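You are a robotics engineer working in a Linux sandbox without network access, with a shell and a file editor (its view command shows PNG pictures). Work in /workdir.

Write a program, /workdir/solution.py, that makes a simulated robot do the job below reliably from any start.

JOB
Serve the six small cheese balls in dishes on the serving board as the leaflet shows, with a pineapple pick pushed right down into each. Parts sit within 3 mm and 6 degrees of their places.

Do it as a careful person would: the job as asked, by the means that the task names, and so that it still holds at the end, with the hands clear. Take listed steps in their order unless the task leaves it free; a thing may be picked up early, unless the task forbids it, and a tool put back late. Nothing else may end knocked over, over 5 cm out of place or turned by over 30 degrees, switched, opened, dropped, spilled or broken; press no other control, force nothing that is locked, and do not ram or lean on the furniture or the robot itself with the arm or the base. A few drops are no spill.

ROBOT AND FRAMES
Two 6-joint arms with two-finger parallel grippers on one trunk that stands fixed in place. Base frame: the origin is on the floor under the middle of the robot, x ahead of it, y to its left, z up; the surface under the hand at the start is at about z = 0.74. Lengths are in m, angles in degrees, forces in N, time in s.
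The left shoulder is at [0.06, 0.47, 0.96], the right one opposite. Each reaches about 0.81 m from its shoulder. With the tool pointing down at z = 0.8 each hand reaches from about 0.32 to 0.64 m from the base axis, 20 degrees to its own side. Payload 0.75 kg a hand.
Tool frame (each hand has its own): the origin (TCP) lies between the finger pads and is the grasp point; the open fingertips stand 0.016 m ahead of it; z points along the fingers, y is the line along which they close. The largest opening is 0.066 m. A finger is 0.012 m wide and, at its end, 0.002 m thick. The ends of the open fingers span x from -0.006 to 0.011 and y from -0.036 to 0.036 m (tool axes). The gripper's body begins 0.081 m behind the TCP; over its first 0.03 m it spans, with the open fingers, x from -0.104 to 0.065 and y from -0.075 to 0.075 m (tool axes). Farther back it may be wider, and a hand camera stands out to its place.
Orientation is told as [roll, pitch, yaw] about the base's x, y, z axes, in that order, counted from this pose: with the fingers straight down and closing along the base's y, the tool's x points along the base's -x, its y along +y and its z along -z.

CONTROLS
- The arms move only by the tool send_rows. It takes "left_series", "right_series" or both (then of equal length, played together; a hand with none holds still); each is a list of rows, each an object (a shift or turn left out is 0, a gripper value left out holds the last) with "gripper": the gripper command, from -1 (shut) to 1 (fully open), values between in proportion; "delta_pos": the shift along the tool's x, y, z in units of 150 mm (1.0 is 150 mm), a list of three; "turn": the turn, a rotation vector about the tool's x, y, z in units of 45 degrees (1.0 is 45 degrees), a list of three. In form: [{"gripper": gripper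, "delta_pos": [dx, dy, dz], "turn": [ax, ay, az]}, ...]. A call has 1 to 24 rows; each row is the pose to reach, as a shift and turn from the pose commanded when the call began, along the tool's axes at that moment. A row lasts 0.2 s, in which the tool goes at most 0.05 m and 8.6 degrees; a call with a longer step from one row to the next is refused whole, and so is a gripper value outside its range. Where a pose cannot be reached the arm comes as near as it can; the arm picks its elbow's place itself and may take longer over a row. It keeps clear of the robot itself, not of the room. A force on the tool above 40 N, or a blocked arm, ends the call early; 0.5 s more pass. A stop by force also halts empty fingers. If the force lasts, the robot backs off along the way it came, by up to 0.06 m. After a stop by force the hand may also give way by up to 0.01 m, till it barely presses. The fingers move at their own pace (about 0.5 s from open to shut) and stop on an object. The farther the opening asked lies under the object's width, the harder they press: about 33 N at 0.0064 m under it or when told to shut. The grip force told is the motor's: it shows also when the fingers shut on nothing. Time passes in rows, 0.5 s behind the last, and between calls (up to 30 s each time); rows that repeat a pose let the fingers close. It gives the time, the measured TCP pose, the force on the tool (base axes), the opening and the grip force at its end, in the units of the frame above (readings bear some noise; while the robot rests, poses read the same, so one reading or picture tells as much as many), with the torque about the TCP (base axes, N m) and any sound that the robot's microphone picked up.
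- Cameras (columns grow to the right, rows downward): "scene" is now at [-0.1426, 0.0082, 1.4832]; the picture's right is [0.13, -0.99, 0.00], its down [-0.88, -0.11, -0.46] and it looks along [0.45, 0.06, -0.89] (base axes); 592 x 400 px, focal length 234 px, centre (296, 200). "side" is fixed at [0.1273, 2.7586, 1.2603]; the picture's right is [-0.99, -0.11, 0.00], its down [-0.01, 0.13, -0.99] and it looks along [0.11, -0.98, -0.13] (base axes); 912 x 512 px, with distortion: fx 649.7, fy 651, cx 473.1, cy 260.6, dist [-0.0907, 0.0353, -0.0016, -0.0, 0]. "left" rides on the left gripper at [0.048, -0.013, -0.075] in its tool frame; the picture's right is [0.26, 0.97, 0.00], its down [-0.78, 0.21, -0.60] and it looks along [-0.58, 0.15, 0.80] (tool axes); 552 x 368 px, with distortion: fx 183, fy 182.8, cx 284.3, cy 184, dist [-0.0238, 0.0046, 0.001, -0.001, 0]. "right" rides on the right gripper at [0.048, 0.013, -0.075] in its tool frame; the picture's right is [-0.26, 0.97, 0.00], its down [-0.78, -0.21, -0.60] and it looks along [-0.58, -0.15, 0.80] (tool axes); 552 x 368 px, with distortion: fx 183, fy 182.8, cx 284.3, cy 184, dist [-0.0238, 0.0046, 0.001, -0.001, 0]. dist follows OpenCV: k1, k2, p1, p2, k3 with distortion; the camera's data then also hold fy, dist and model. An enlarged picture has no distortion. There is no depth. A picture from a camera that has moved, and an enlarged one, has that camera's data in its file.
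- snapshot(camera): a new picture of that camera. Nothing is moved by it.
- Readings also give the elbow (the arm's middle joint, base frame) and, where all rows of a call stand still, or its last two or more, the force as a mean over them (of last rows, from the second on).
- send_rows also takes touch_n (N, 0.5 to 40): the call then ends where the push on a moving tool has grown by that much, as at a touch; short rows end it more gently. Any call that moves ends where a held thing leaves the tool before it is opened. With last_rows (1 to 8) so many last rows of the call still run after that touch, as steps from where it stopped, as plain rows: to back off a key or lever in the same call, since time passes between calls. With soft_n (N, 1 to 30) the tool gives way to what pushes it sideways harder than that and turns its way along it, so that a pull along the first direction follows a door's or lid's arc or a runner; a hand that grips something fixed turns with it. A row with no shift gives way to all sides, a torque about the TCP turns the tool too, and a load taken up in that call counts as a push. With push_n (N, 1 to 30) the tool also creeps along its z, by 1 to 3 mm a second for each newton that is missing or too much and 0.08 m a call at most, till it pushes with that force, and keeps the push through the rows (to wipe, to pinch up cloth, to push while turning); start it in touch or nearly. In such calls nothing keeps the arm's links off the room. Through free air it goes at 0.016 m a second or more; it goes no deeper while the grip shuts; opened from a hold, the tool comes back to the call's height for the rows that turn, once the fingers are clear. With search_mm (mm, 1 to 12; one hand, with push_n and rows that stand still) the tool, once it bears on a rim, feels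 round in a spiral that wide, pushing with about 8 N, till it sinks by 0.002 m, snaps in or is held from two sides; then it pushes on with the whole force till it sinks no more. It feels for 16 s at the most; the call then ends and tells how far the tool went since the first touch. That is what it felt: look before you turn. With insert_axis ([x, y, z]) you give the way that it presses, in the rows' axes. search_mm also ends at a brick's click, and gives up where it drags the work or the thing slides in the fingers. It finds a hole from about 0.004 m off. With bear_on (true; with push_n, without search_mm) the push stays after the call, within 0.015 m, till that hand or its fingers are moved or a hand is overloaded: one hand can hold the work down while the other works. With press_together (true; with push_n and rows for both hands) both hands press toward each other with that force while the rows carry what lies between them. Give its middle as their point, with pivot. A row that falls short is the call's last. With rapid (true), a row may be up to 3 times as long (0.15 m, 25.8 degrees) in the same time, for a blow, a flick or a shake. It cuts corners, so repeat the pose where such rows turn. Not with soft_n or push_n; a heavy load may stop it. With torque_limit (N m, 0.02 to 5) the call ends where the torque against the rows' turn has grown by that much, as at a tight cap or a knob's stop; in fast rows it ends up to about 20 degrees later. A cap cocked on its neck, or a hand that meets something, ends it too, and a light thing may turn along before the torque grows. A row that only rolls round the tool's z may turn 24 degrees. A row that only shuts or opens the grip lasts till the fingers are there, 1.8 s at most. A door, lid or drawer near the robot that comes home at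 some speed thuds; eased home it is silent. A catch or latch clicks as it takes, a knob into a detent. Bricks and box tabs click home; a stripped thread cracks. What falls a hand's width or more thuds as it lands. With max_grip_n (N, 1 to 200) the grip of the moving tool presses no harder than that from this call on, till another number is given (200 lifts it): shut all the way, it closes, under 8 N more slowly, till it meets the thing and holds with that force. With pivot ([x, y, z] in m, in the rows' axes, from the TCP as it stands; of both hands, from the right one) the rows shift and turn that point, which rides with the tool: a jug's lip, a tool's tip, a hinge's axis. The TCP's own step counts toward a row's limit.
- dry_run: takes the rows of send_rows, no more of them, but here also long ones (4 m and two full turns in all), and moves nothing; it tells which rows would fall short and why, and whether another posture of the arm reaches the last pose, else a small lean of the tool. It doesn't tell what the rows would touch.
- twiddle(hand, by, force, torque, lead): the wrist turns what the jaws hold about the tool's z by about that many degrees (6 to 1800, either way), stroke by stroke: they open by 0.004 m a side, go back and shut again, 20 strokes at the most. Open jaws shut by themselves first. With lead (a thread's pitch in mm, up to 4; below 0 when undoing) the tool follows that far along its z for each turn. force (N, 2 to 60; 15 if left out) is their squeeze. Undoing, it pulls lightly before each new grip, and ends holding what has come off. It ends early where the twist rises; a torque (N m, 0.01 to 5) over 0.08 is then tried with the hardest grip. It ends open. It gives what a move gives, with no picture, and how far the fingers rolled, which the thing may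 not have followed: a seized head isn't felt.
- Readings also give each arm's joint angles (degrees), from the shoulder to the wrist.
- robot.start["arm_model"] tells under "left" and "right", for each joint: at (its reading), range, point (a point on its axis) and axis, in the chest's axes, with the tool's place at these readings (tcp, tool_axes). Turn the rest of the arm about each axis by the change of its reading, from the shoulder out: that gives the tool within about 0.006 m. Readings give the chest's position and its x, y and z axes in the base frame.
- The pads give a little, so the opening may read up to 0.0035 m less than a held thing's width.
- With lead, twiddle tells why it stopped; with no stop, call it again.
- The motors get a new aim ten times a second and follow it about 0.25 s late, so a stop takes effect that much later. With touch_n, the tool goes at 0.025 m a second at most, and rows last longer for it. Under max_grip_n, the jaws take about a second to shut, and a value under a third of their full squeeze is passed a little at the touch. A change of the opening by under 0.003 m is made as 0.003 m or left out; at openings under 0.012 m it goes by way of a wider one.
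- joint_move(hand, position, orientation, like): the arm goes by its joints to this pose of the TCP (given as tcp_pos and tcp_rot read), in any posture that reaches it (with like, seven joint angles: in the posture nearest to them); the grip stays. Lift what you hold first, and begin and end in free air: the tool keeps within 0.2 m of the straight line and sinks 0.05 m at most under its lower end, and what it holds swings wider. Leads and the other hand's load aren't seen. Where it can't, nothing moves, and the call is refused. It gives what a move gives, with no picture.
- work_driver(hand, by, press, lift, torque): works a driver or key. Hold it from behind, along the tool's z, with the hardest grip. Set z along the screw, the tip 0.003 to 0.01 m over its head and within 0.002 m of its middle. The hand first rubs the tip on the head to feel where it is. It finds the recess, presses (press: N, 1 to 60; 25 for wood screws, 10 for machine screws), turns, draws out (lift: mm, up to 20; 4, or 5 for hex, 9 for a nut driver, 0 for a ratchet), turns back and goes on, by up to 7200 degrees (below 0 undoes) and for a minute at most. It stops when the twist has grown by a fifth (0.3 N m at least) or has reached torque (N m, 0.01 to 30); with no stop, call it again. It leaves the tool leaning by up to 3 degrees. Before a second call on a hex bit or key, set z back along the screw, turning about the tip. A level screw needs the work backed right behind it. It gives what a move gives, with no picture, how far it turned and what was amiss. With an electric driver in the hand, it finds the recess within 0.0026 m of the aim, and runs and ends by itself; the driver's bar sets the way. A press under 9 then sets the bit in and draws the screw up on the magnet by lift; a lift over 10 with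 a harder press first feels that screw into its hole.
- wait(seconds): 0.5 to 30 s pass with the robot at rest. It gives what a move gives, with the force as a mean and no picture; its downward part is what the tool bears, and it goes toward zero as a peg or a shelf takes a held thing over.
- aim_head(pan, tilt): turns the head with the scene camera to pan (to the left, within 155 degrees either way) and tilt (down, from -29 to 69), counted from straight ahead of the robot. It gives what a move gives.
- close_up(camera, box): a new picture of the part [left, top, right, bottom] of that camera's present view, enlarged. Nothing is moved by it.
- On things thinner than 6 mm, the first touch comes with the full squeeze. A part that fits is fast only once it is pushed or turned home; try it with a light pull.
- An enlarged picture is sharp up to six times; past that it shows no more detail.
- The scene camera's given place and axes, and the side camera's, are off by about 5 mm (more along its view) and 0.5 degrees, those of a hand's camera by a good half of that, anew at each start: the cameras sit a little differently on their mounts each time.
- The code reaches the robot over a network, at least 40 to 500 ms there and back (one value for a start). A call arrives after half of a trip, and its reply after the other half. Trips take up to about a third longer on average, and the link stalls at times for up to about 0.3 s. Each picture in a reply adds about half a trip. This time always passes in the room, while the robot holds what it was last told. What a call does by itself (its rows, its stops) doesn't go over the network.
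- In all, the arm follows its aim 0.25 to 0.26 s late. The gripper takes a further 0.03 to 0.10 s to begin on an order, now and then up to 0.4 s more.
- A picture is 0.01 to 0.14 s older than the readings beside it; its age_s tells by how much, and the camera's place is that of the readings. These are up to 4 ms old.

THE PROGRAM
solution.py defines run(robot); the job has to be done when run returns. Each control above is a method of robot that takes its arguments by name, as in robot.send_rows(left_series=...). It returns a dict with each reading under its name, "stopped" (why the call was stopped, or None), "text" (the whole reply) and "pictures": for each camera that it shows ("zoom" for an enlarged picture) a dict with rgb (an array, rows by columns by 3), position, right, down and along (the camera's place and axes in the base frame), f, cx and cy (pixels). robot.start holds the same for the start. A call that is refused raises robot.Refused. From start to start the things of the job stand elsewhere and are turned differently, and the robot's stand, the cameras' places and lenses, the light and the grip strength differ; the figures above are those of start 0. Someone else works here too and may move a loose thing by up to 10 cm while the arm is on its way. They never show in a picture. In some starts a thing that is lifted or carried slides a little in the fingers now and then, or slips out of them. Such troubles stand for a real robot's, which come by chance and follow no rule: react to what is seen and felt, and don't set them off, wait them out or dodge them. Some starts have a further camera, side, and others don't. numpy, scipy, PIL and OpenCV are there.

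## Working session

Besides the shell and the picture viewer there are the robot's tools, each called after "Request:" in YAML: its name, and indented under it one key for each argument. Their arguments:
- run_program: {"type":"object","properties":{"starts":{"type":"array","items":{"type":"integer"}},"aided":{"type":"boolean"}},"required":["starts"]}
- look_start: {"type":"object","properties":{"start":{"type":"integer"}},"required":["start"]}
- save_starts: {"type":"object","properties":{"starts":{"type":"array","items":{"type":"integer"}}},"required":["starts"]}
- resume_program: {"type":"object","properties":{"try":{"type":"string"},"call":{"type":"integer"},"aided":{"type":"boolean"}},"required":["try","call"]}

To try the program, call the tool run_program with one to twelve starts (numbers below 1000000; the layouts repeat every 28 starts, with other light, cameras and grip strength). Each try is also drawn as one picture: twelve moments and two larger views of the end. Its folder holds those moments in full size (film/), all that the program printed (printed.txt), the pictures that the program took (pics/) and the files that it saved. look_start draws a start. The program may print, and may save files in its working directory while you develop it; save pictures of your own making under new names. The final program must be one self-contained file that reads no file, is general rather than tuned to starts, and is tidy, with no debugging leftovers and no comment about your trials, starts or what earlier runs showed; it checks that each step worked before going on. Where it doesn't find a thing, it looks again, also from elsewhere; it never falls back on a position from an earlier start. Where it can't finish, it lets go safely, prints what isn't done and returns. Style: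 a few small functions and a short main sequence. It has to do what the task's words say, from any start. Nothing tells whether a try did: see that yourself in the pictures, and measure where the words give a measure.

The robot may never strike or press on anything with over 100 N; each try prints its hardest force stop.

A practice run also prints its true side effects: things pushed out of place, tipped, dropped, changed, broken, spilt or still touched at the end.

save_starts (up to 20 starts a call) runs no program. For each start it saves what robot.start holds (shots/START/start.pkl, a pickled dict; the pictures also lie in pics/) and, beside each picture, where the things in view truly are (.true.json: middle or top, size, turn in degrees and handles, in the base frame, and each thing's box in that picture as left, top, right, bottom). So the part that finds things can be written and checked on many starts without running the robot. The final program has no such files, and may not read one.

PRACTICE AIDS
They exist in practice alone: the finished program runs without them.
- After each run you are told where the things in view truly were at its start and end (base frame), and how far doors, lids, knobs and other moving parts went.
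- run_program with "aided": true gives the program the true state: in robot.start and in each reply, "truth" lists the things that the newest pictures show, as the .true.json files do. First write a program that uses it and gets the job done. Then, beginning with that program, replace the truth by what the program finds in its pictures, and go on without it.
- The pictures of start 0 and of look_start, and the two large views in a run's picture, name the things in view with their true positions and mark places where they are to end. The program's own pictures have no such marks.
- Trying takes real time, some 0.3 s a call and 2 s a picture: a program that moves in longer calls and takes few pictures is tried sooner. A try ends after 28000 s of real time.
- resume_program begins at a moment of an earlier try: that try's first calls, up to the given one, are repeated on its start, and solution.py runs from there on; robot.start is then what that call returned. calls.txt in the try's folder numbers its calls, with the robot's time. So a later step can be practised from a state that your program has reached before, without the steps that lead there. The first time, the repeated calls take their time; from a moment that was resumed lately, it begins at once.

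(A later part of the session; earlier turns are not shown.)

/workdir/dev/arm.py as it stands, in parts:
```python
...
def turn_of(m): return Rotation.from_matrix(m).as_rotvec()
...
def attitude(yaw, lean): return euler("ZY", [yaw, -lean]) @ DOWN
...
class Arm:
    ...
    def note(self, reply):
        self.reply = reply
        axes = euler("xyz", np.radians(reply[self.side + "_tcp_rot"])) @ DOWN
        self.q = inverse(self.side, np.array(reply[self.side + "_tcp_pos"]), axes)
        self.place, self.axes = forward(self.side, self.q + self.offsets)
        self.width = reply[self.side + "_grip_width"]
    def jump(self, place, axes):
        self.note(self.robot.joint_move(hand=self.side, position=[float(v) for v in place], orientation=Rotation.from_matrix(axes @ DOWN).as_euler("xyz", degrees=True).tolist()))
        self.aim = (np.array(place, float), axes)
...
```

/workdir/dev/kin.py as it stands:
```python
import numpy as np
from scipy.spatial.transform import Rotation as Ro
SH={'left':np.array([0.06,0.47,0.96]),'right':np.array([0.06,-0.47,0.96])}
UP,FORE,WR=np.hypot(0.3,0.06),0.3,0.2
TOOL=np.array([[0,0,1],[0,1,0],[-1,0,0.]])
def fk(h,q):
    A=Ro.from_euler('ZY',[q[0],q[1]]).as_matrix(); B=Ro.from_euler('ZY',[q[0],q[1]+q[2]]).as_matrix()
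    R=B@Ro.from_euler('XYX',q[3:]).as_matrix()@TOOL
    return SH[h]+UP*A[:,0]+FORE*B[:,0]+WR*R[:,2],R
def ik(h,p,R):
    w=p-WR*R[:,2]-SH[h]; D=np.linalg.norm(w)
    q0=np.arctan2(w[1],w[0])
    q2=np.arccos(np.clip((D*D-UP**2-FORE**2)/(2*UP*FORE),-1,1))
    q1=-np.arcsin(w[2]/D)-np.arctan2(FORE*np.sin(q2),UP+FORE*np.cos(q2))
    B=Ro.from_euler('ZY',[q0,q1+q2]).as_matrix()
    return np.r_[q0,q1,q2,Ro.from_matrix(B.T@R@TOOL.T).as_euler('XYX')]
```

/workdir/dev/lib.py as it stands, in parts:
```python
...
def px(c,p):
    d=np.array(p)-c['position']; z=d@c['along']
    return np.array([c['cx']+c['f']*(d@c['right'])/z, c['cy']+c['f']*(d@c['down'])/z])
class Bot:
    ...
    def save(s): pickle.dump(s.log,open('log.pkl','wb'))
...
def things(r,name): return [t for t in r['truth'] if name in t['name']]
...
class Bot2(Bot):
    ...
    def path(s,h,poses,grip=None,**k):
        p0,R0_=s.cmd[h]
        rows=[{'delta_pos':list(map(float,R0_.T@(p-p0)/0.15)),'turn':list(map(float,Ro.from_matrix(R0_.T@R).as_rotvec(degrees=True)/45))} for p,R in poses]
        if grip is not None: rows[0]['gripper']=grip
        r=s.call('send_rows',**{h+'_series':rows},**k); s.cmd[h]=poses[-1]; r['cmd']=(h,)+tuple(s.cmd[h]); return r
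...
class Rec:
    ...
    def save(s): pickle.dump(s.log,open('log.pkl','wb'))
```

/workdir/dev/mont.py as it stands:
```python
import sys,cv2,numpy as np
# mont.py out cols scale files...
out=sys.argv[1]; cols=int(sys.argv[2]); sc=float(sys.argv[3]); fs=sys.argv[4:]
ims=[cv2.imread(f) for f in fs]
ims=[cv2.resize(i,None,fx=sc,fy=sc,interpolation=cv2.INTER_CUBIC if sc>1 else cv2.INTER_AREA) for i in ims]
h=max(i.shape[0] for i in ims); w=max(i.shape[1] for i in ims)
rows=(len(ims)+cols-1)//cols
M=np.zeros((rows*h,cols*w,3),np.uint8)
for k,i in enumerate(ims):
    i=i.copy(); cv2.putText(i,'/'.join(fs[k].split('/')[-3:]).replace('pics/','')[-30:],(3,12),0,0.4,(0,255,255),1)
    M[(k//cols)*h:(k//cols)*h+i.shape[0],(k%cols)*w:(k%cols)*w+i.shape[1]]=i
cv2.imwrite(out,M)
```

View /tmp/m.png

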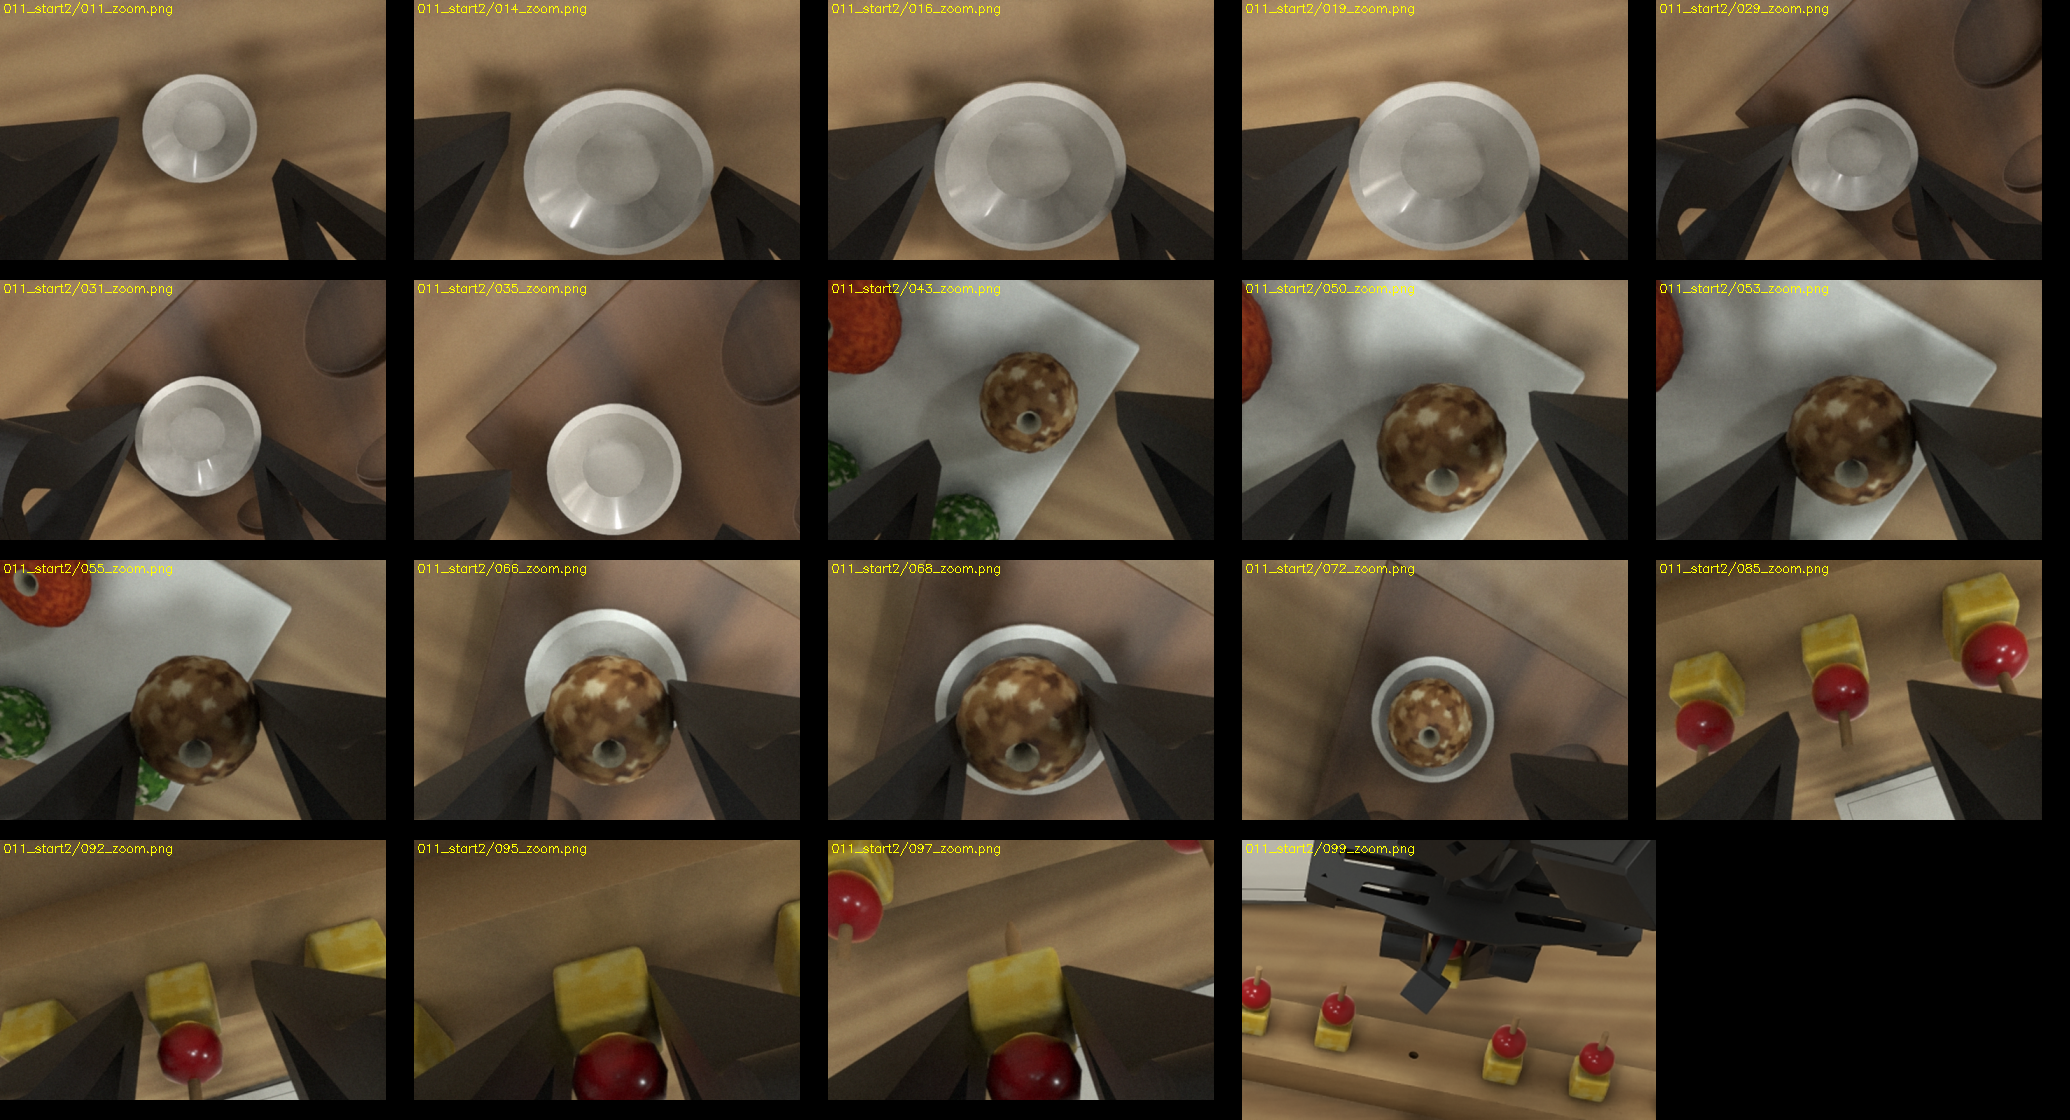

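```bash
cd /workdir; tail -5 runs/011_start2/calls.txt; cat > solution.py <<'E'
import sys; sys.path.insert(0,'/workdir/dev')
from lib import Rec,things,px
from arm import *
np.set_printoptions(precision=1,suppress=True,linewidth=200,sign=' ')
A=np.array
def run(robot):
    sys.stdout=open('out.txt','w',buffering=1)
    r=Rec(robot)
    R=Arm(r,'right'); R.jump(*R.aim)
    R.offsets=np.radians([-0.34,0.61,-0.85,-1.39,2.,-1.14]); R.note(R.reply)
    def go(a,p,o,**k):
        n=a.go(A(p),o,**k); print(a.side[0],A(p)*1000,'calls',n,'miss',(a.place-p)*1000,A(a.reply[a.side+'_wrist_force']),a.width,a.reply['stopped'],[l for l in a.reply['text'].split('\n') if 'sound' in l or 'click' in l])
    def zoom(a,u=284,v=150,w=80):
        return r.close_up(camera=a.side,box=[u-w,v-w*2/3,u+w,v+w*2/3])
    def tr(p):
        z=zoom(R)
        for n in ('ball','pick'):
            T=things(z,n)
            if T:
                t=min(T,key=lambda t:np.linalg.norm(A(t['centre'][:2])-p)); print('   TRUE',t['name'],t['centre'],t['yaw'],t['tilt'],t['foot_top_z'])
    def grip(a,w,f=None):
        a.grip(w,f); print('grip',w,f,'->',a.width,a.reply[a.side+'_grip_force'],a.reply['time'])
    o=attitude(np.radians(-11),np.radians(25)); B=A([0.398,-0.27]); 
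    x,y=B-[0.0038,0.003]
    go(R,[x,y,0.85],o,within=.002); tr(B)
    go(R,[x,y,0.82],o); tr(B)
    go(R,[x,y,0.809],o,tries=1,learn=False); tr(B)
    grip(R,0.03); tr(B)
    grip(R,0,5); tr(B)
    go(R,[x,y,0.83],o,within=.002); tr(B)
    go(R,[x,y,0.82],o); tr(B)
    go(R,[x,y,0.805],o,tries=1,learn=False); tr(B)
    go(R,[x,y,0.800],o,tries=1,learn=False); tr(B)
    go(R,[x,y,0.796],o,tries=1,learn=False); tr(B)
    grip(R,0.03); tr(B)
    grip(R,0,5); 
    go(R,[x,y,0.83],o,within=.002); tr(B)
    r.save()
E
```

```text
79 97.5 s close_up
80 100.7 s send_rows
81 100.9 s close_up
82 101.2 s snapshot
83 101.5 s close_up
```

Request:
resume_program:
  try: "runs/011_start2"
  call: 80
  aided: true

```text
start 2: the program ran to its end; ended at 132 s after 34 calls; force stops 0; side effects: bites pick2 is still touched; picture: runs/012_start2/film.png
truly, at the start (base frame, m): serving board middle [0.45, 0.07, 0.749], turned 0.0 degrees; tasting dish middle [0.286, 0.372, 0.749], turned -61.0 degrees; pecan cheese ball middle [0.327, -0.2, 0.762], turned -91.0 degrees; tasting dish middle [0.288, 0.215, 0.749], turned 163.0 degrees; chive cheese ball middle [0.399, -0.202, 0.762], turned -91.0 degrees; tasting dish middle [0.406, 0.443, 0.749], turned 170.0 degrees; paprika cheese ball middle [0.326, -0.268, 0.762], turned -91.0 degrees; tasting dish middle [0.404, 0.294, 0.749], turned -5.0 degrees; paprika cheese ball middle [0.324, -0.336, 0.762], turned -91.0 degrees; tasting dish middle [0.507, 0.427, 0.749], turned -107.0 degrees; pecan cheese ball middle [0.396, -0.338, 0.762], turned -91.0 degrees; tasting dish middle [0.591, 0.21, 0.749], turned -29.0 degrees; chive cheese ball middle [0.398, -0.27, 0.762], turned -91.0 degrees; pineapple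 pick middle [0.558, -0.113, 0.775], turned -101.0 degrees; pineapple pick middle [0.549, -0.158, 0.775], turned -101.0 degrees; pineapple pick middle [0.54, -0.202, 0.775], turned -101.0 degrees
truly, at the end (base frame, m): serving board middle [0.45, 0.07, 0.749], turned 0.0 degrees; tasting dish middle [0.286, 0.372, 0.749], turned -61.0 degrees; pecan cheese ball middle [0.34, 0.028, 0.775], turned -88.0 degrees; tasting dish middle [0.288, 0.215, 0.749], turned 163.0 degrees; chive cheese ball middle [0.399, -0.202, 0.762], turned -91.0 degrees; tasting dish middle [0.406, 0.443, 0.749], turned 170.0 degrees; paprika cheese ball middle [0.326, -0.268, 0.762], turned -91.0 degrees; tasting dish middle [0.342, 0.03, 0.76], turned -29.0 degrees; paprika cheese ball middle [0.324, -0.336, 0.762], turned -91.0 degrees; tasting dish middle [0.507, 0.427, 0.749], turned -107.0 degrees; pecan cheese ball middle [0.396, -0.338, 0.762], turned -91.0 degrees; tasting dish middle [0.591, 0.21, 0.749], turned -29.0 degrees; chive cheese ball middle [0.399, -0.275, 0.762], turned -92.0 degrees; pineapple pick middle [0.559, -0.11, 0.775], turned -101.0 degrees; pineapple pick middle [0.55, -0.154, 0.775], turned -102.0 degrees; pineapple pick middle [0.4, -0.274, 0.831], turned -101.0 degrees
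```

```bash
cd /workdir; d=$(ls -d runs/* | tail -1); cat $d/out.txt; python3 dev/mont.py /tmp/m.png 4 0.7 $(ls $d/pics/*zoom.png | tail -12)
```

```text
r [ 394.2 -273.   850. ] calls 4 miss [ 0.2 -0.2  0.5] [ 1.3 -0.2  3.8] 0.0177 None []
   TRUE chive cheese ball [0.398, -0.27, 0.762] -91.0 0 [0.746, 0.778]
   TRUE pineapple pick [0.398, -0.274, 0.843] -102.0 1 [0.812, 0.873]
r [ 394.2 -273.   820. ] calls 1 miss [ 0.1  0.3 -0.5] [ 1.8  1.2  4.8] 0.0177 None []
   TRUE chive cheese ball [0.398, -0.27, 0.762] -91.0 0 [0.746, 0.778]
   TRUE pineapple pick [0.398, -0.273, 0.812] -102.0 1 [0.781, 0.843]
r [ 394.2 -273.   809. ] calls 0 miss [-0.6 -0.2  0. ] [ 0.2  0.7  4.6] 0.0177 None []
   TRUE chive cheese ball [0.397, -0.273, 0.762] -91.0 0 [0.746, 0.779]
   TRUE pineapple pick [0.397, -0.274, 0.803] -102.0 1 [0.773, 0.834]
grip 0.03 None -> 0.0297 0.0 112.1
   TRUE chive cheese ball [0.397, -0.273, 0.762] -91.0 0 [0.746, 0.778]
   TRUE pineapple pick [0.397, -0.273, 0.793] -101.0 0 [0.763, 0.824]
grip 0 5 -> 0.0177 3.8 114.1
   TRUE chive cheese ball [0.396, -0.275, 0.762] -91.0 0 [0.746, 0.778]
   TRUE pineapple pick [0.396, -0.275, 0.793] -101.0 1 [0.763, 0.824]
r [ 394.2 -273.   830. ] calls 1 miss [ 0.9  1.6  0.6] [-1.  -0.4 -7.9] 0.0177 None []
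   TRUE chive cheese ball [0.398, -0.273, 0.762] -91.0 0 [0.746, 0.778]
   TRUE pineapple pick [0.399, -0.272, 0.816] -101.0 2 [0.786, 0.847]
r [ 394.2 -273.   820. ] calls 5 miss [-0.3 -0.2  1.3] [ 8.1  7.3 -5.9] 0.0177 None []
   TRUE chive cheese ball [0.397, -0.273, 0.762] -91.0 0 [0.746, 0.778]
   TRUE pineapple pick [0.398, -0.274, 0.807] -101.0 1 [0.777, 0.838]
r [ 394.2 -273.   805. ] calls 0 miss [ 0.3 -0.1  1.4] [ 0.   0.8  8.5] 0.018 None []
   TRUE chive cheese ball [0.398, -0.275, 0.762] -91.0 1 [0.746, 0.779]
   TRUE pineapple pick [0.398, -0.274, 0.793] -101.0 0 [0.762, 0.824]
r [ 394.2 -273.   800. ] calls 0 miss [ 0.4  0.2  2.5] [ 0.6  1.4  8.5] 0.018 None []
   TRUE chive cheese ball [0.398, -0.274, 0.762] -91.0 0 [0.746, 0.779]
   TRUE pineapple pick [0.399, -0.274, 0.793] -101.0 0 [0.762, 0.824]
r [ 394.2 -273.   796. ] calls 0 miss [ 0.6  0.5  1.3] [ 1.   2.   8.6] 0.018 None []
   TRUE chive cheese ball [0.398, -0.274, 0.762] -91.0 0 [0.746, 0.779]
   TRUE pineapple pick [0.399, -0.274, 0.793] -101.0 0 [0.762, 0.824]
grip 0.03 None -> 0.0297 0.1 128.2
   TRUE chive cheese ball [0.398, -0.274, 0.762] -91.0 0 [0.746, 0.778]
   TRUE pineapple pick [0.398, -0.274, 0.793] -102.0 0 [0.763, 0.824]
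grip 0 5 -> 0.0177 3.5 130.2
r [ 394.2 -273.   830. ] calls 1 miss [-0.1 -0.   1.9] [-0.1 -1.2 -7.6] 0.0177 None []
   TRUE chive cheese ball [0.399, -0.275, 0.762] -92.0 0 [0.746, 0.778]
   TRUE pineapple pick [0.4, -0.274, 0.831] -101.0 0 [0.8, 0.861]
```

View /tmp/m.png

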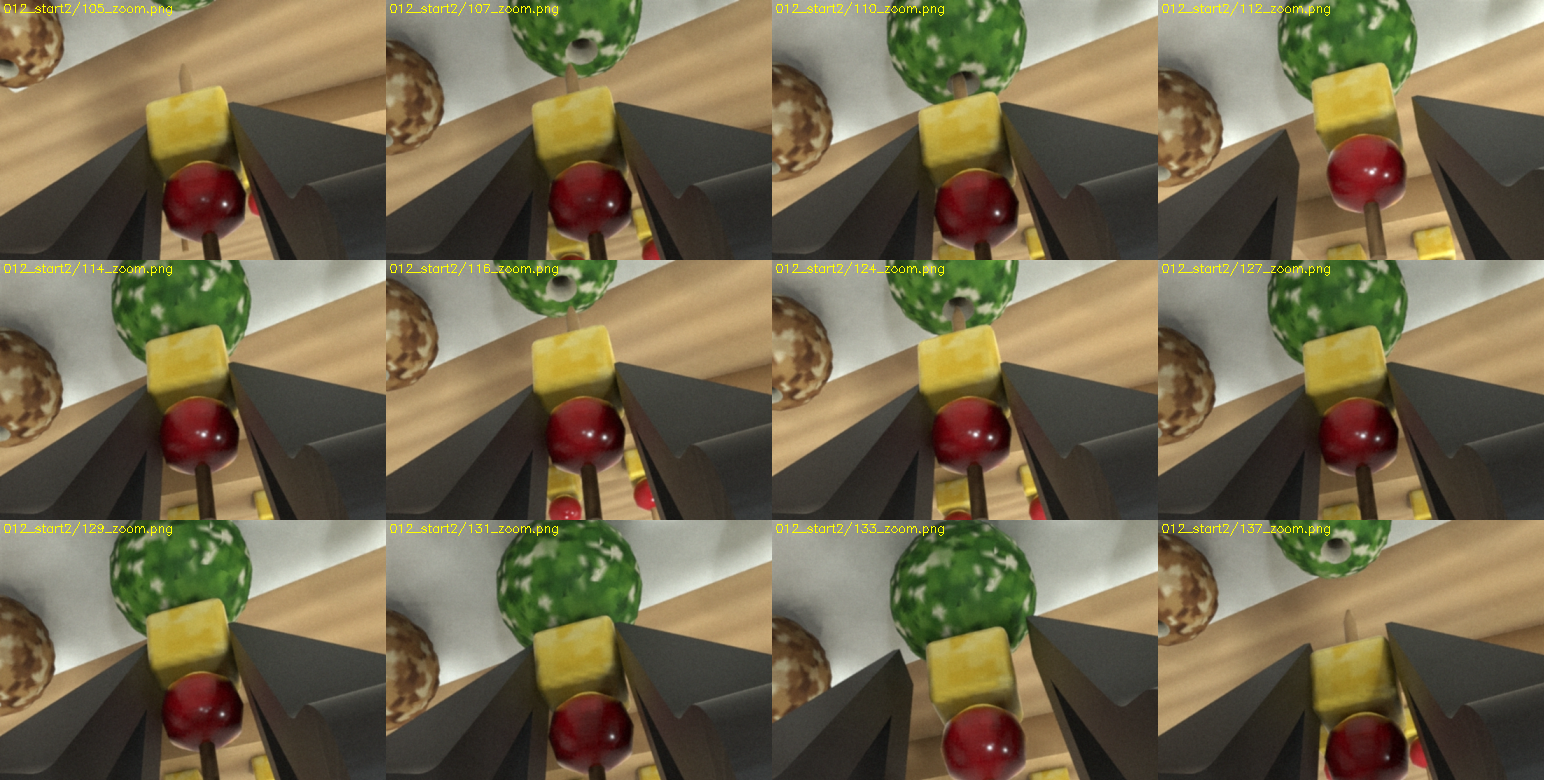

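```bash
cd /workdir; cat > solution.py <<'E'
import sys; sys.path.insert(0,'/workdir/dev')
from lib import Rec,things,px
from arm import *
A=np.array
def run(robot):
    sys.stdout=open('out.txt','w',buffering=1)
    r=Rec(robot)
    L,R=Arm(r,'left'),Arm(r,'right')
    L.jump([0.3,0.47,1.05],attitude(0,0)); R.jump([0.3,-0.42,1.05],attitude(0,0))
    r.aim_head(pan=0,tilt=50)
    c=r.close_up(camera='scene',box=[0,0,592,400])['pictures']['zoom']; print({k:v for k,v in c.items() if k!='rgb'})
    c=robot.snapshot(camera='scene')['pictures']['scene']; print(c['f'])
    for x in (0.33,0.68):
      for y in (0.4,0.02,-0.36):
        u,v=px(c,[x,y,0.76]); w=c['f']*0.23/np.dot(A([x,y,.76])-c['position'],c['along'])
        r.close_up(camera='scene',box=[u-w,v-w*.676,u+w,v+w*.676])
    for a,s in ((L,1),(R,-1)):
        a.go(A([0.42,s*0.28,0.98]),attitude(0,-0.2),within=.01)
        r.close_up(camera=a.side,box=[0,0,552,368])
        r.close_up(camera=a.side,box=[190,95,370,215])
    if abs(robot.start['head pan, tilt'][0]+14.3)<20 and things(robot.start,'board')[0]['centre'][1]<-0.02:
      for yaw,lean in ((0,0),(-90,0),(0,20),(-50,20),(0,-20)):
        o=attitude(np.radians(yaw),np.radians(lean))
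        rows=[{'delta_pos':(L.aim[1].T@(A([x,0.2,0.766])-L.aim[0])/.15).tolist(),'turn':(np.degrees(turn_of(L.aim[1].T@o))/45).tolist()} for x in (0.34,0.32,0.3,0.28,0.26,0.24,0.22,0.2,0.18)]
        print(yaw,lean,r.dry_run(left_series=rows)['text'][:700])
    r.save()
E
```

```text
(no output)
```

Request:
run_program:
  starts: [35,48,69,89,110,37]
  aided: true

```text
start 35: the program ran to its end; ended at 21 s after 23 calls; force stops 0; side effects: none; picture: runs/013_start35/film.png
truly, at the start (base frame, m): serving board middle [0.38, -0.03, 0.749], turned -90.0 degrees; tasting dish middle [0.271, 0.287, 0.749], turned 164.0 degrees; pecan cheese ball middle [0.282, -0.273, 0.762], turned -113.0 degrees; tasting dish middle [0.225, 0.182, 0.749], turned -64.0 degrees; chive cheese ball middle [0.348, -0.302, 0.762], turned -113.0 degrees; tasting dish middle [0.447, 0.257, 0.749], turned 54.0 degrees; paprika cheese ball middle [0.255, -0.336, 0.762], turned -113.0 degrees; tasting dish middle [0.316, 0.181, 0.749], turned -139.0 degrees; paprika cheese ball middle [0.228, -0.398, 0.762], turned -113.0 degrees; tasting dish middle [0.446, 0.362, 0.749], turned 150.0 degrees; pecan cheese ball middle [0.294, -0.427, 0.762], turned -113.0 degrees; tasting dish middle [0.527, 0.136, 0.749], turned -133.0 degrees; chive cheese ball middle [0.321, -0.364, 0.762], turned -113.0 degrees; pineapple pick middle [0.5, -0.234, 0.775], turned -104.0 degrees; pineapple pick middle [0.489, -0.278, 0.775], turned -104.0 degrees; pineapple pick middle [0.479, -0.322, 0.775], turned -104.0 degrees
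truly, at the end (base frame, m): serving board middle [0.38, -0.03, 0.749], turned -90.0 degrees; tasting dish middle [0.271, 0.287, 0.749], turned 164.0 degrees; pecan cheese ball middle [0.282, -0.273, 0.762], turned -113.0 degrees; tasting dish middle [0.225, 0.182, 0.749], turned -64.0 degrees; chive cheese ball middle [0.348, -0.302, 0.762], turned -113.0 degrees; tasting dish middle [0.447, 0.257, 0.749], turned 54.0 degrees; paprika cheese ball middle [0.255, -0.336, 0.762], turned -113.0 degrees; tasting dish middle [0.316, 0.181, 0.749], turned -139.0 degrees; paprika cheese ball middle [0.228, -0.398, 0.762], turned -113.0 degrees; tasting dish middle [0.446, 0.362, 0.749], turned 150.0 degrees; pecan cheese ball middle [0.294, -0.427, 0.762], turned -113.0 degrees; tasting dish middle [0.527, 0.136, 0.749], turned -133.0 degrees; chive cheese ball middle [0.321, -0.364, 0.762], turned -113.0 degrees; pineapple pick middle [0.5, -0.234, 0.775], turned -104.0 degrees; pineapple pick middle [0.489, -0.278, 0.775], turned -104.0 degrees; pineapple pick middle [0.479, -0.322, 0.775], turned -104.0 degrees

start 48: the program ran to its end; ended at 14 s after 18 calls; force stops 0; side effects: none; picture: runs/013_start48/film.png
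truly, at the start (base frame, m): serving board middle [0.486, 0.053, 0.749], turned 133.0 degrees; tasting dish middle [0.366, 0.434, 0.749], turned 146.0 degrees; pecan cheese ball middle [0.367, -0.214, 0.762], turned -92.0 degrees; tasting dish middle [0.375, 0.338, 0.749], turned 171.0 degrees; chive cheese ball middle [0.439, -0.217, 0.762], turned -92.0 degrees; tasting dish middle [0.58, 0.393, 0.749], turned 163.0 degrees; paprika cheese ball middle [0.364, -0.282, 0.762], turned -92.0 degrees; tasting dish middle [0.5, 0.295, 0.749], turned -90.0 degrees; paprika cheese ball middle [0.361, -0.35, 0.762], turned -92.0 degrees; tasting dish middle [0.779, 0.367, 0.749], turned 112.0 degrees; pecan cheese ball middle [0.433, -0.353, 0.762], turned -92.0 degrees; tasting dish middle [0.598, 0.306, 0.749], turned 78.0 degrees; chive cheese ball middle [0.436, -0.285, 0.762], turned -92.0 degrees; pineapple pick middle [0.605, -0.219, 0.775], turned -109.0 degrees; pineapple pick middle [0.591, -0.262, 0.775], turned -109.0 degrees; pineapple pick middle [0.576, -0.304, 0.775], turned -109.0 degrees
truly, at the end (base frame, m): serving board middle [0.486, 0.053, 0.749], turned 133.0 degrees; tasting dish middle [0.366, 0.434, 0.749], turned 146.0 degrees; pecan cheese ball middle [0.367, -0.214, 0.762], turned -92.0 degrees; tasting dish middle [0.375, 0.338, 0.749], turned 171.0 degrees; chive cheese ball middle [0.439, -0.217, 0.762], turned -92.0 degrees; tasting dish middle [0.58, 0.393, 0.749], turned 163.0 degrees; paprika cheese ball middle [0.364, -0.282, 0.762], turned -92.0 degrees; tasting dish middle [0.5, 0.295, 0.749], turned -90.0 degrees; paprika cheese ball middle [0.361, -0.35, 0.762], turned -92.0 degrees; tasting dish middle [0.779, 0.367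, 0.749], turned 112.0 degrees; pecan cheese ball middle [0.433, -0.353, 0.762], turned -92.0 degrees; tasting dish middle [0.598, 0.306, 0.749], turned 78.0 degrees; chive cheese ball middle [0.436, -0.285, 0.762], turned -92.0 degrees; pineapple pick middle [0.605, -0.219, 0.775], turned -109.0 degrees; pineapple pick middle [0.591, -0.262, 0.775], turned -109.0 degrees; pineapple pick middle [0.576, -0.304, 0.775], turned -109.0 degrees

start 69: the program ran to its end; ended at 13 s after 18 calls; force stops 0; side effects: none; picture: runs/013_start69/film.png
truly, at the start (base frame, m): serving board middle [0.528, 0.038, 0.749], turned -26.0 degrees; tasting dish middle [0.501, 0.329, 0.749], turned 118.0 degrees; pecan cheese ball middle [0.453, -0.197, 0.762], turned -118.0 degrees; tasting dish middle [0.401, 0.274, 0.749], turned -90.0 degrees; chive cheese ball middle [0.517, -0.23, 0.762], turned -118.0 degrees; tasting dish middle [0.553, 0.425, 0.749], turned -89.0 degrees; paprika cheese ball middle [0.421, -0.257, 0.762], turned -118.0 degrees; tasting dish middle [0.584, 0.237, 0.749], turned -177.0 degrees; paprika cheese ball middle [0.389, -0.317, 0.762], turned -118.0 degrees; tasting dish middle [0.608, 0.323, 0.749], turned -92.0 degrees; pecan cheese ball middle [0.453, -0.35, 0.762], turned -118.0 degrees; tasting dish middle [0.719, 0.323, 0.749], turned 9.0 degrees; chive cheese ball middle [0.485, -0.29, 0.762], turned -118.0 degrees; pineapple pick middle [0.635, -0.188, 0.775], turned -89.0 degrees; pineapple pick middle [0.636, -0.233, 0.775], turned -89.0 degrees; pineapple pick middle [0.636, -0.278, 0.775], turned -89.0 degrees
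truly, at the end (base frame, m): serving board middle [0.528, 0.038, 0.749], turned -26.0 degrees; tasting dish middle [0.501, 0.329, 0.749], turned 118.0 degrees; pecan cheese ball middle [0.453, -0.197, 0.762], turned -118.0 degrees; tasting dish middle [0.401, 0.274, 0.749], turned -90.0 degrees; chive cheese ball middle [0.517, -0.23, 0.762], turned -118.0 degrees; tasting dish middle [0.553, 0.425, 0.749], turned -89.0 degrees; paprika cheese ball middle [0.421, -0.257, 0.762], turned -118.0 degrees; tasting dish middle [0.584, 0.237, 0.749], turned -177.0 degrees; paprika cheese ball middle [0.389, -0.317, 0.762], turned -118.0 degrees; tasting dish middle [0.608, 0.323, 0.749], turned -92.0 degrees; pecan cheese ball middle [0.453, -0.35, 0.762], turned -118.0 degrees; tasting dish middle [0.719, 0.323, 0.749], turned 9.0 degrees; chive cheese ball middle [0.485, -0.29, 0.762], turned -118.0 degrees; pineapple pick middle [0.635, -0.188, 0.775], turned -89.0 degrees; pineapple pick middle [0.636, -0.233, 0.775], turned -89.0 degrees; pineapple pick middle [0.636, -0.278, 0.775], turned -89.0 degrees

start 89: the program ran to its end; ended at 18 s after 17 calls; force stops 0; side effects: none; picture: runs/013_start89/film.png
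truly, at the start (base frame, m): serving board middle [0.424, 0.062, 0.749], turned -170.0 degrees; tasting dish middle [0.273, 0.393, 0.749], turned -89.0 degrees; pecan cheese ball middle [0.299, -0.176, 0.762], turned -65.0 degrees; tasting dish middle [0.326, 0.296, 0.749], turned -91.0 degrees; chive cheese ball middle [0.364, -0.146, 0.762], turned -65.0 degrees; tasting dish middle [0.495, 0.484, 0.749], turned 50.0 degrees; paprika cheese ball middle [0.327, -0.237, 0.762], turned -65.0 degrees; tasting dish middle [0.4, 0.248, 0.749], turned -95.0 degrees; paprika cheese ball middle [0.355, -0.299, 0.762], turned -65.0 degrees; tasting dish middle [0.542, 0.368, 0.749], turned -97.0 degrees; pecan cheese ball middle [0.421, -0.269, 0.762], turned -65.0 degrees; tasting dish middle [0.541, 0.283, 0.749], turned -84.0 degrees; chive cheese ball middle [0.393, -0.208, 0.762], turned -65.0 degrees; pineapple pick middle [0.525, -0.134, 0.775], turned -83.0 degrees; pineapple pick middle [0.53, -0.179, 0.775], turned -83.0 degrees; pineapple pick middle [0.535, -0.223, 0.775], turned -83.0 degrees
truly, at the end (base frame, m): serving board middle [0.424, 0.062, 0.749], turned -170.0 degrees; tasting dish middle [0.273, 0.393, 0.749], turned -89.0 degrees; pecan cheese ball middle [0.299, -0.176, 0.762], turned -65.0 degrees; tasting dish middle [0.326, 0.296, 0.749], turned -91.0 degrees; chive cheese ball middle [0.364, -0.146, 0.762], turned -65.0 degrees; tasting dish middle [0.495, 0.484, 0.749], turned 50.0 degrees; paprika cheese ball middle [0.327, -0.237, 0.762], turned -65.0 degrees; tasting dish middle [0.4, 0.248, 0.749], turned -95.0 degrees; paprika cheese ball middle [0.355, -0.299, 0.762], turned -65.0 degrees; tasting dish middle [0.542, 0.368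, 0.749], turned -97.0 degrees; pecan cheese ball middle [0.421, -0.269, 0.762], turned -65.0 degrees; tasting dish middle [0.541, 0.283, 0.749], turned -84.0 degrees; chive cheese ball middle [0.393, -0.208, 0.762], turned -65.0 degrees; pineapple pick middle [0.525, -0.134, 0.775], turned -83.0 degrees; pineapple pick middle [0.53, -0.179, 0.775], turned -83.0 degrees; pineapple pick middle [0.535, -0.223, 0.775], turned -83.0 degrees

start 110: the program ran to its end; ended at 14 s after 18 calls; force stops 0; side effects: none; picture: runs/013_start110/film.png
truly, at the start (base frame, m): serving board middle [0.346, 0.022, 0.749], turned -179.0 degrees; tasting dish middle [0.239, 0.406, 0.749], turned 114.0 degrees; pecan cheese ball middle [0.249, -0.284, 0.762], turned -67.0 degrees; tasting dish middle [0.218, 0.18, 0.749], turned 145.0 degrees; chive cheese ball middle [0.315, -0.255, 0.762], turned -67.0 degrees; tasting dish middle [0.342, 0.391, 0.749], turned -43.0 degrees; paprika cheese ball middle [0.275, -0.346, 0.762], turned -67.0 degrees; tasting dish middle [0.326, 0.231, 0.749], turned -57.0 degrees; paprika cheese ball middle [0.302, -0.409, 0.762], turned -67.0 degrees; tasting dish middle [0.493, 0.386, 0.749], turned -51.0 degrees; pecan cheese ball middle [0.368, -0.381, 0.762], turned -67.0 degrees; tasting dish middle [0.461, 0.206, 0.749], turned -126.0 degrees; chive cheese ball middle [0.342, -0.318, 0.762], turned -67.0 degrees; pineapple pick middle [0.489, -0.107, 0.775], turned -93.0 degrees; pineapple pick middle [0.487, -0.152, 0.775], turned -93.0 degrees; pineapple pick middle [0.484, -0.197, 0.775], turned -93.0 degrees
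truly, at the end (base frame, m): serving board middle [0.346, 0.022, 0.749], turned -179.0 degrees; tasting dish middle [0.239, 0.406, 0.749], turned 114.0 degrees; pecan cheese ball middle [0.249, -0.284, 0.762], turned -67.0 degrees; tasting dish middle [0.218, 0.18, 0.749], turned 145.0 degrees; chive cheese ball middle [0.315, -0.255, 0.762], turned -67.0 degrees; tasting dish middle [0.342, 0.391, 0.749], turned -43.0 degrees; paprika cheese ball middle [0.275, -0.346, 0.762], turned -67.0 degrees; tasting dish middle [0.326, 0.231, 0.749], turned -57.0 degrees; paprika cheese ball middle [0.302, -0.409, 0.762], turned -67.0 degrees; tasting dish middle [0.493, 0.386, 0.749], turned -51.0 degrees; pecan cheese ball middle [0.368, -0.381, 0.762], turned -67.0 degrees; tasting dish middle [0.461, 0.206, 0.749], turned -126.0 degrees; chive cheese ball middle [0.342, -0.318, 0.762], turned -67.0 degrees; pineapple pick middle [0.489, -0.107, 0.775], turned -93.0 degrees; pineapple pick middle [0.487, -0.152, 0.775], turned -93.0 degrees; pineapple pick middle [0.484, -0.197, 0.775], turned -93.0 degrees

start 37: the program ran to its end; ended at 14 s after 18 calls; force stops 0; side effects: none; picture: runs/013_start37/film.png
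truly, at the start (base frame, m): serving board middle [0.376, 0.029, 0.749], turned -101.0 degrees; tasting dish middle [0.266, 0.461, 0.749], turned 127.0 degrees; pecan cheese ball middle [0.272, -0.249, 0.762], turned -65.0 degrees; tasting dish middle [0.307, 0.308, 0.749], turned 60.0 degrees; chive cheese ball middle [0.338, -0.219, 0.762], turned -65.0 degrees; tasting dish middle [0.369, 0.4, 0.749], turned 28.0 degrees; paprika cheese ball middle [0.301, -0.311, 0.762], turned -65.0 degrees; tasting dish middle [0.415, 0.257, 0.749], turned -9.0 degrees; paprika cheese ball middle [0.329, -0.373, 0.762], turned -65.0 degrees; tasting dish middle [0.499, 0.384, 0.749], turned -38.0 degrees; pecan cheese ball middle [0.395, -0.342, 0.762], turned -65.0 degrees; tasting dish middle [0.722, 0.293, 0.749], turned 145.0 degrees; chive cheese ball middle [0.366, -0.281, 0.762], turned -65.0 degrees; pineapple pick middle [0.604, -0.161, 0.775], turned -93.0 degrees; pineapple pick middle [0.602, -0.206, 0.775], turned -93.0 degrees; pineapple pick middle [0.6, -0.251, 0.775], turned -93.0 degrees
truly, at the end (base frame, m): serving board middle [0.376, 0.029, 0.749], turned -101.0 degrees; tasting dish middle [0.266, 0.461, 0.749], turned 127.0 degrees; pecan cheese ball middle [0.272, -0.249, 0.762], turned -65.0 degrees; tasting dish middle [0.307, 0.308, 0.749], turned 60.0 degrees; chive cheese ball middle [0.338, -0.219, 0.762], turned -65.0 degrees; tasting dish middle [0.369, 0.4, 0.749], turned 28.0 degrees; paprika cheese ball middle [0.301, -0.311, 0.762], turned -65.0 degrees; tasting dish middle [0.415, 0.257, 0.749], turned -9.0 degrees; paprika cheese ball middle [0.329, -0.373, 0.762], turned -65.0 degrees; tasting dish middle [0.499, 0.384, 0.749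], turned -38.0 degrees; pecan cheese ball middle [0.395, -0.342, 0.762], turned -65.0 degrees; tasting dish middle [0.722, 0.293, 0.749], turned 145.0 degrees; chive cheese ball middle [0.366, -0.281, 0.762], turned -65.0 degrees; pineapple pick middle [0.604, -0.161, 0.775], turned -93.0 degrees; pineapple pick middle [0.602, -0.206, 0.775], turned -93.0 degrees; pineapple pick middle [0.6, -0.251, 0.775], turned -93.0 degrees
```

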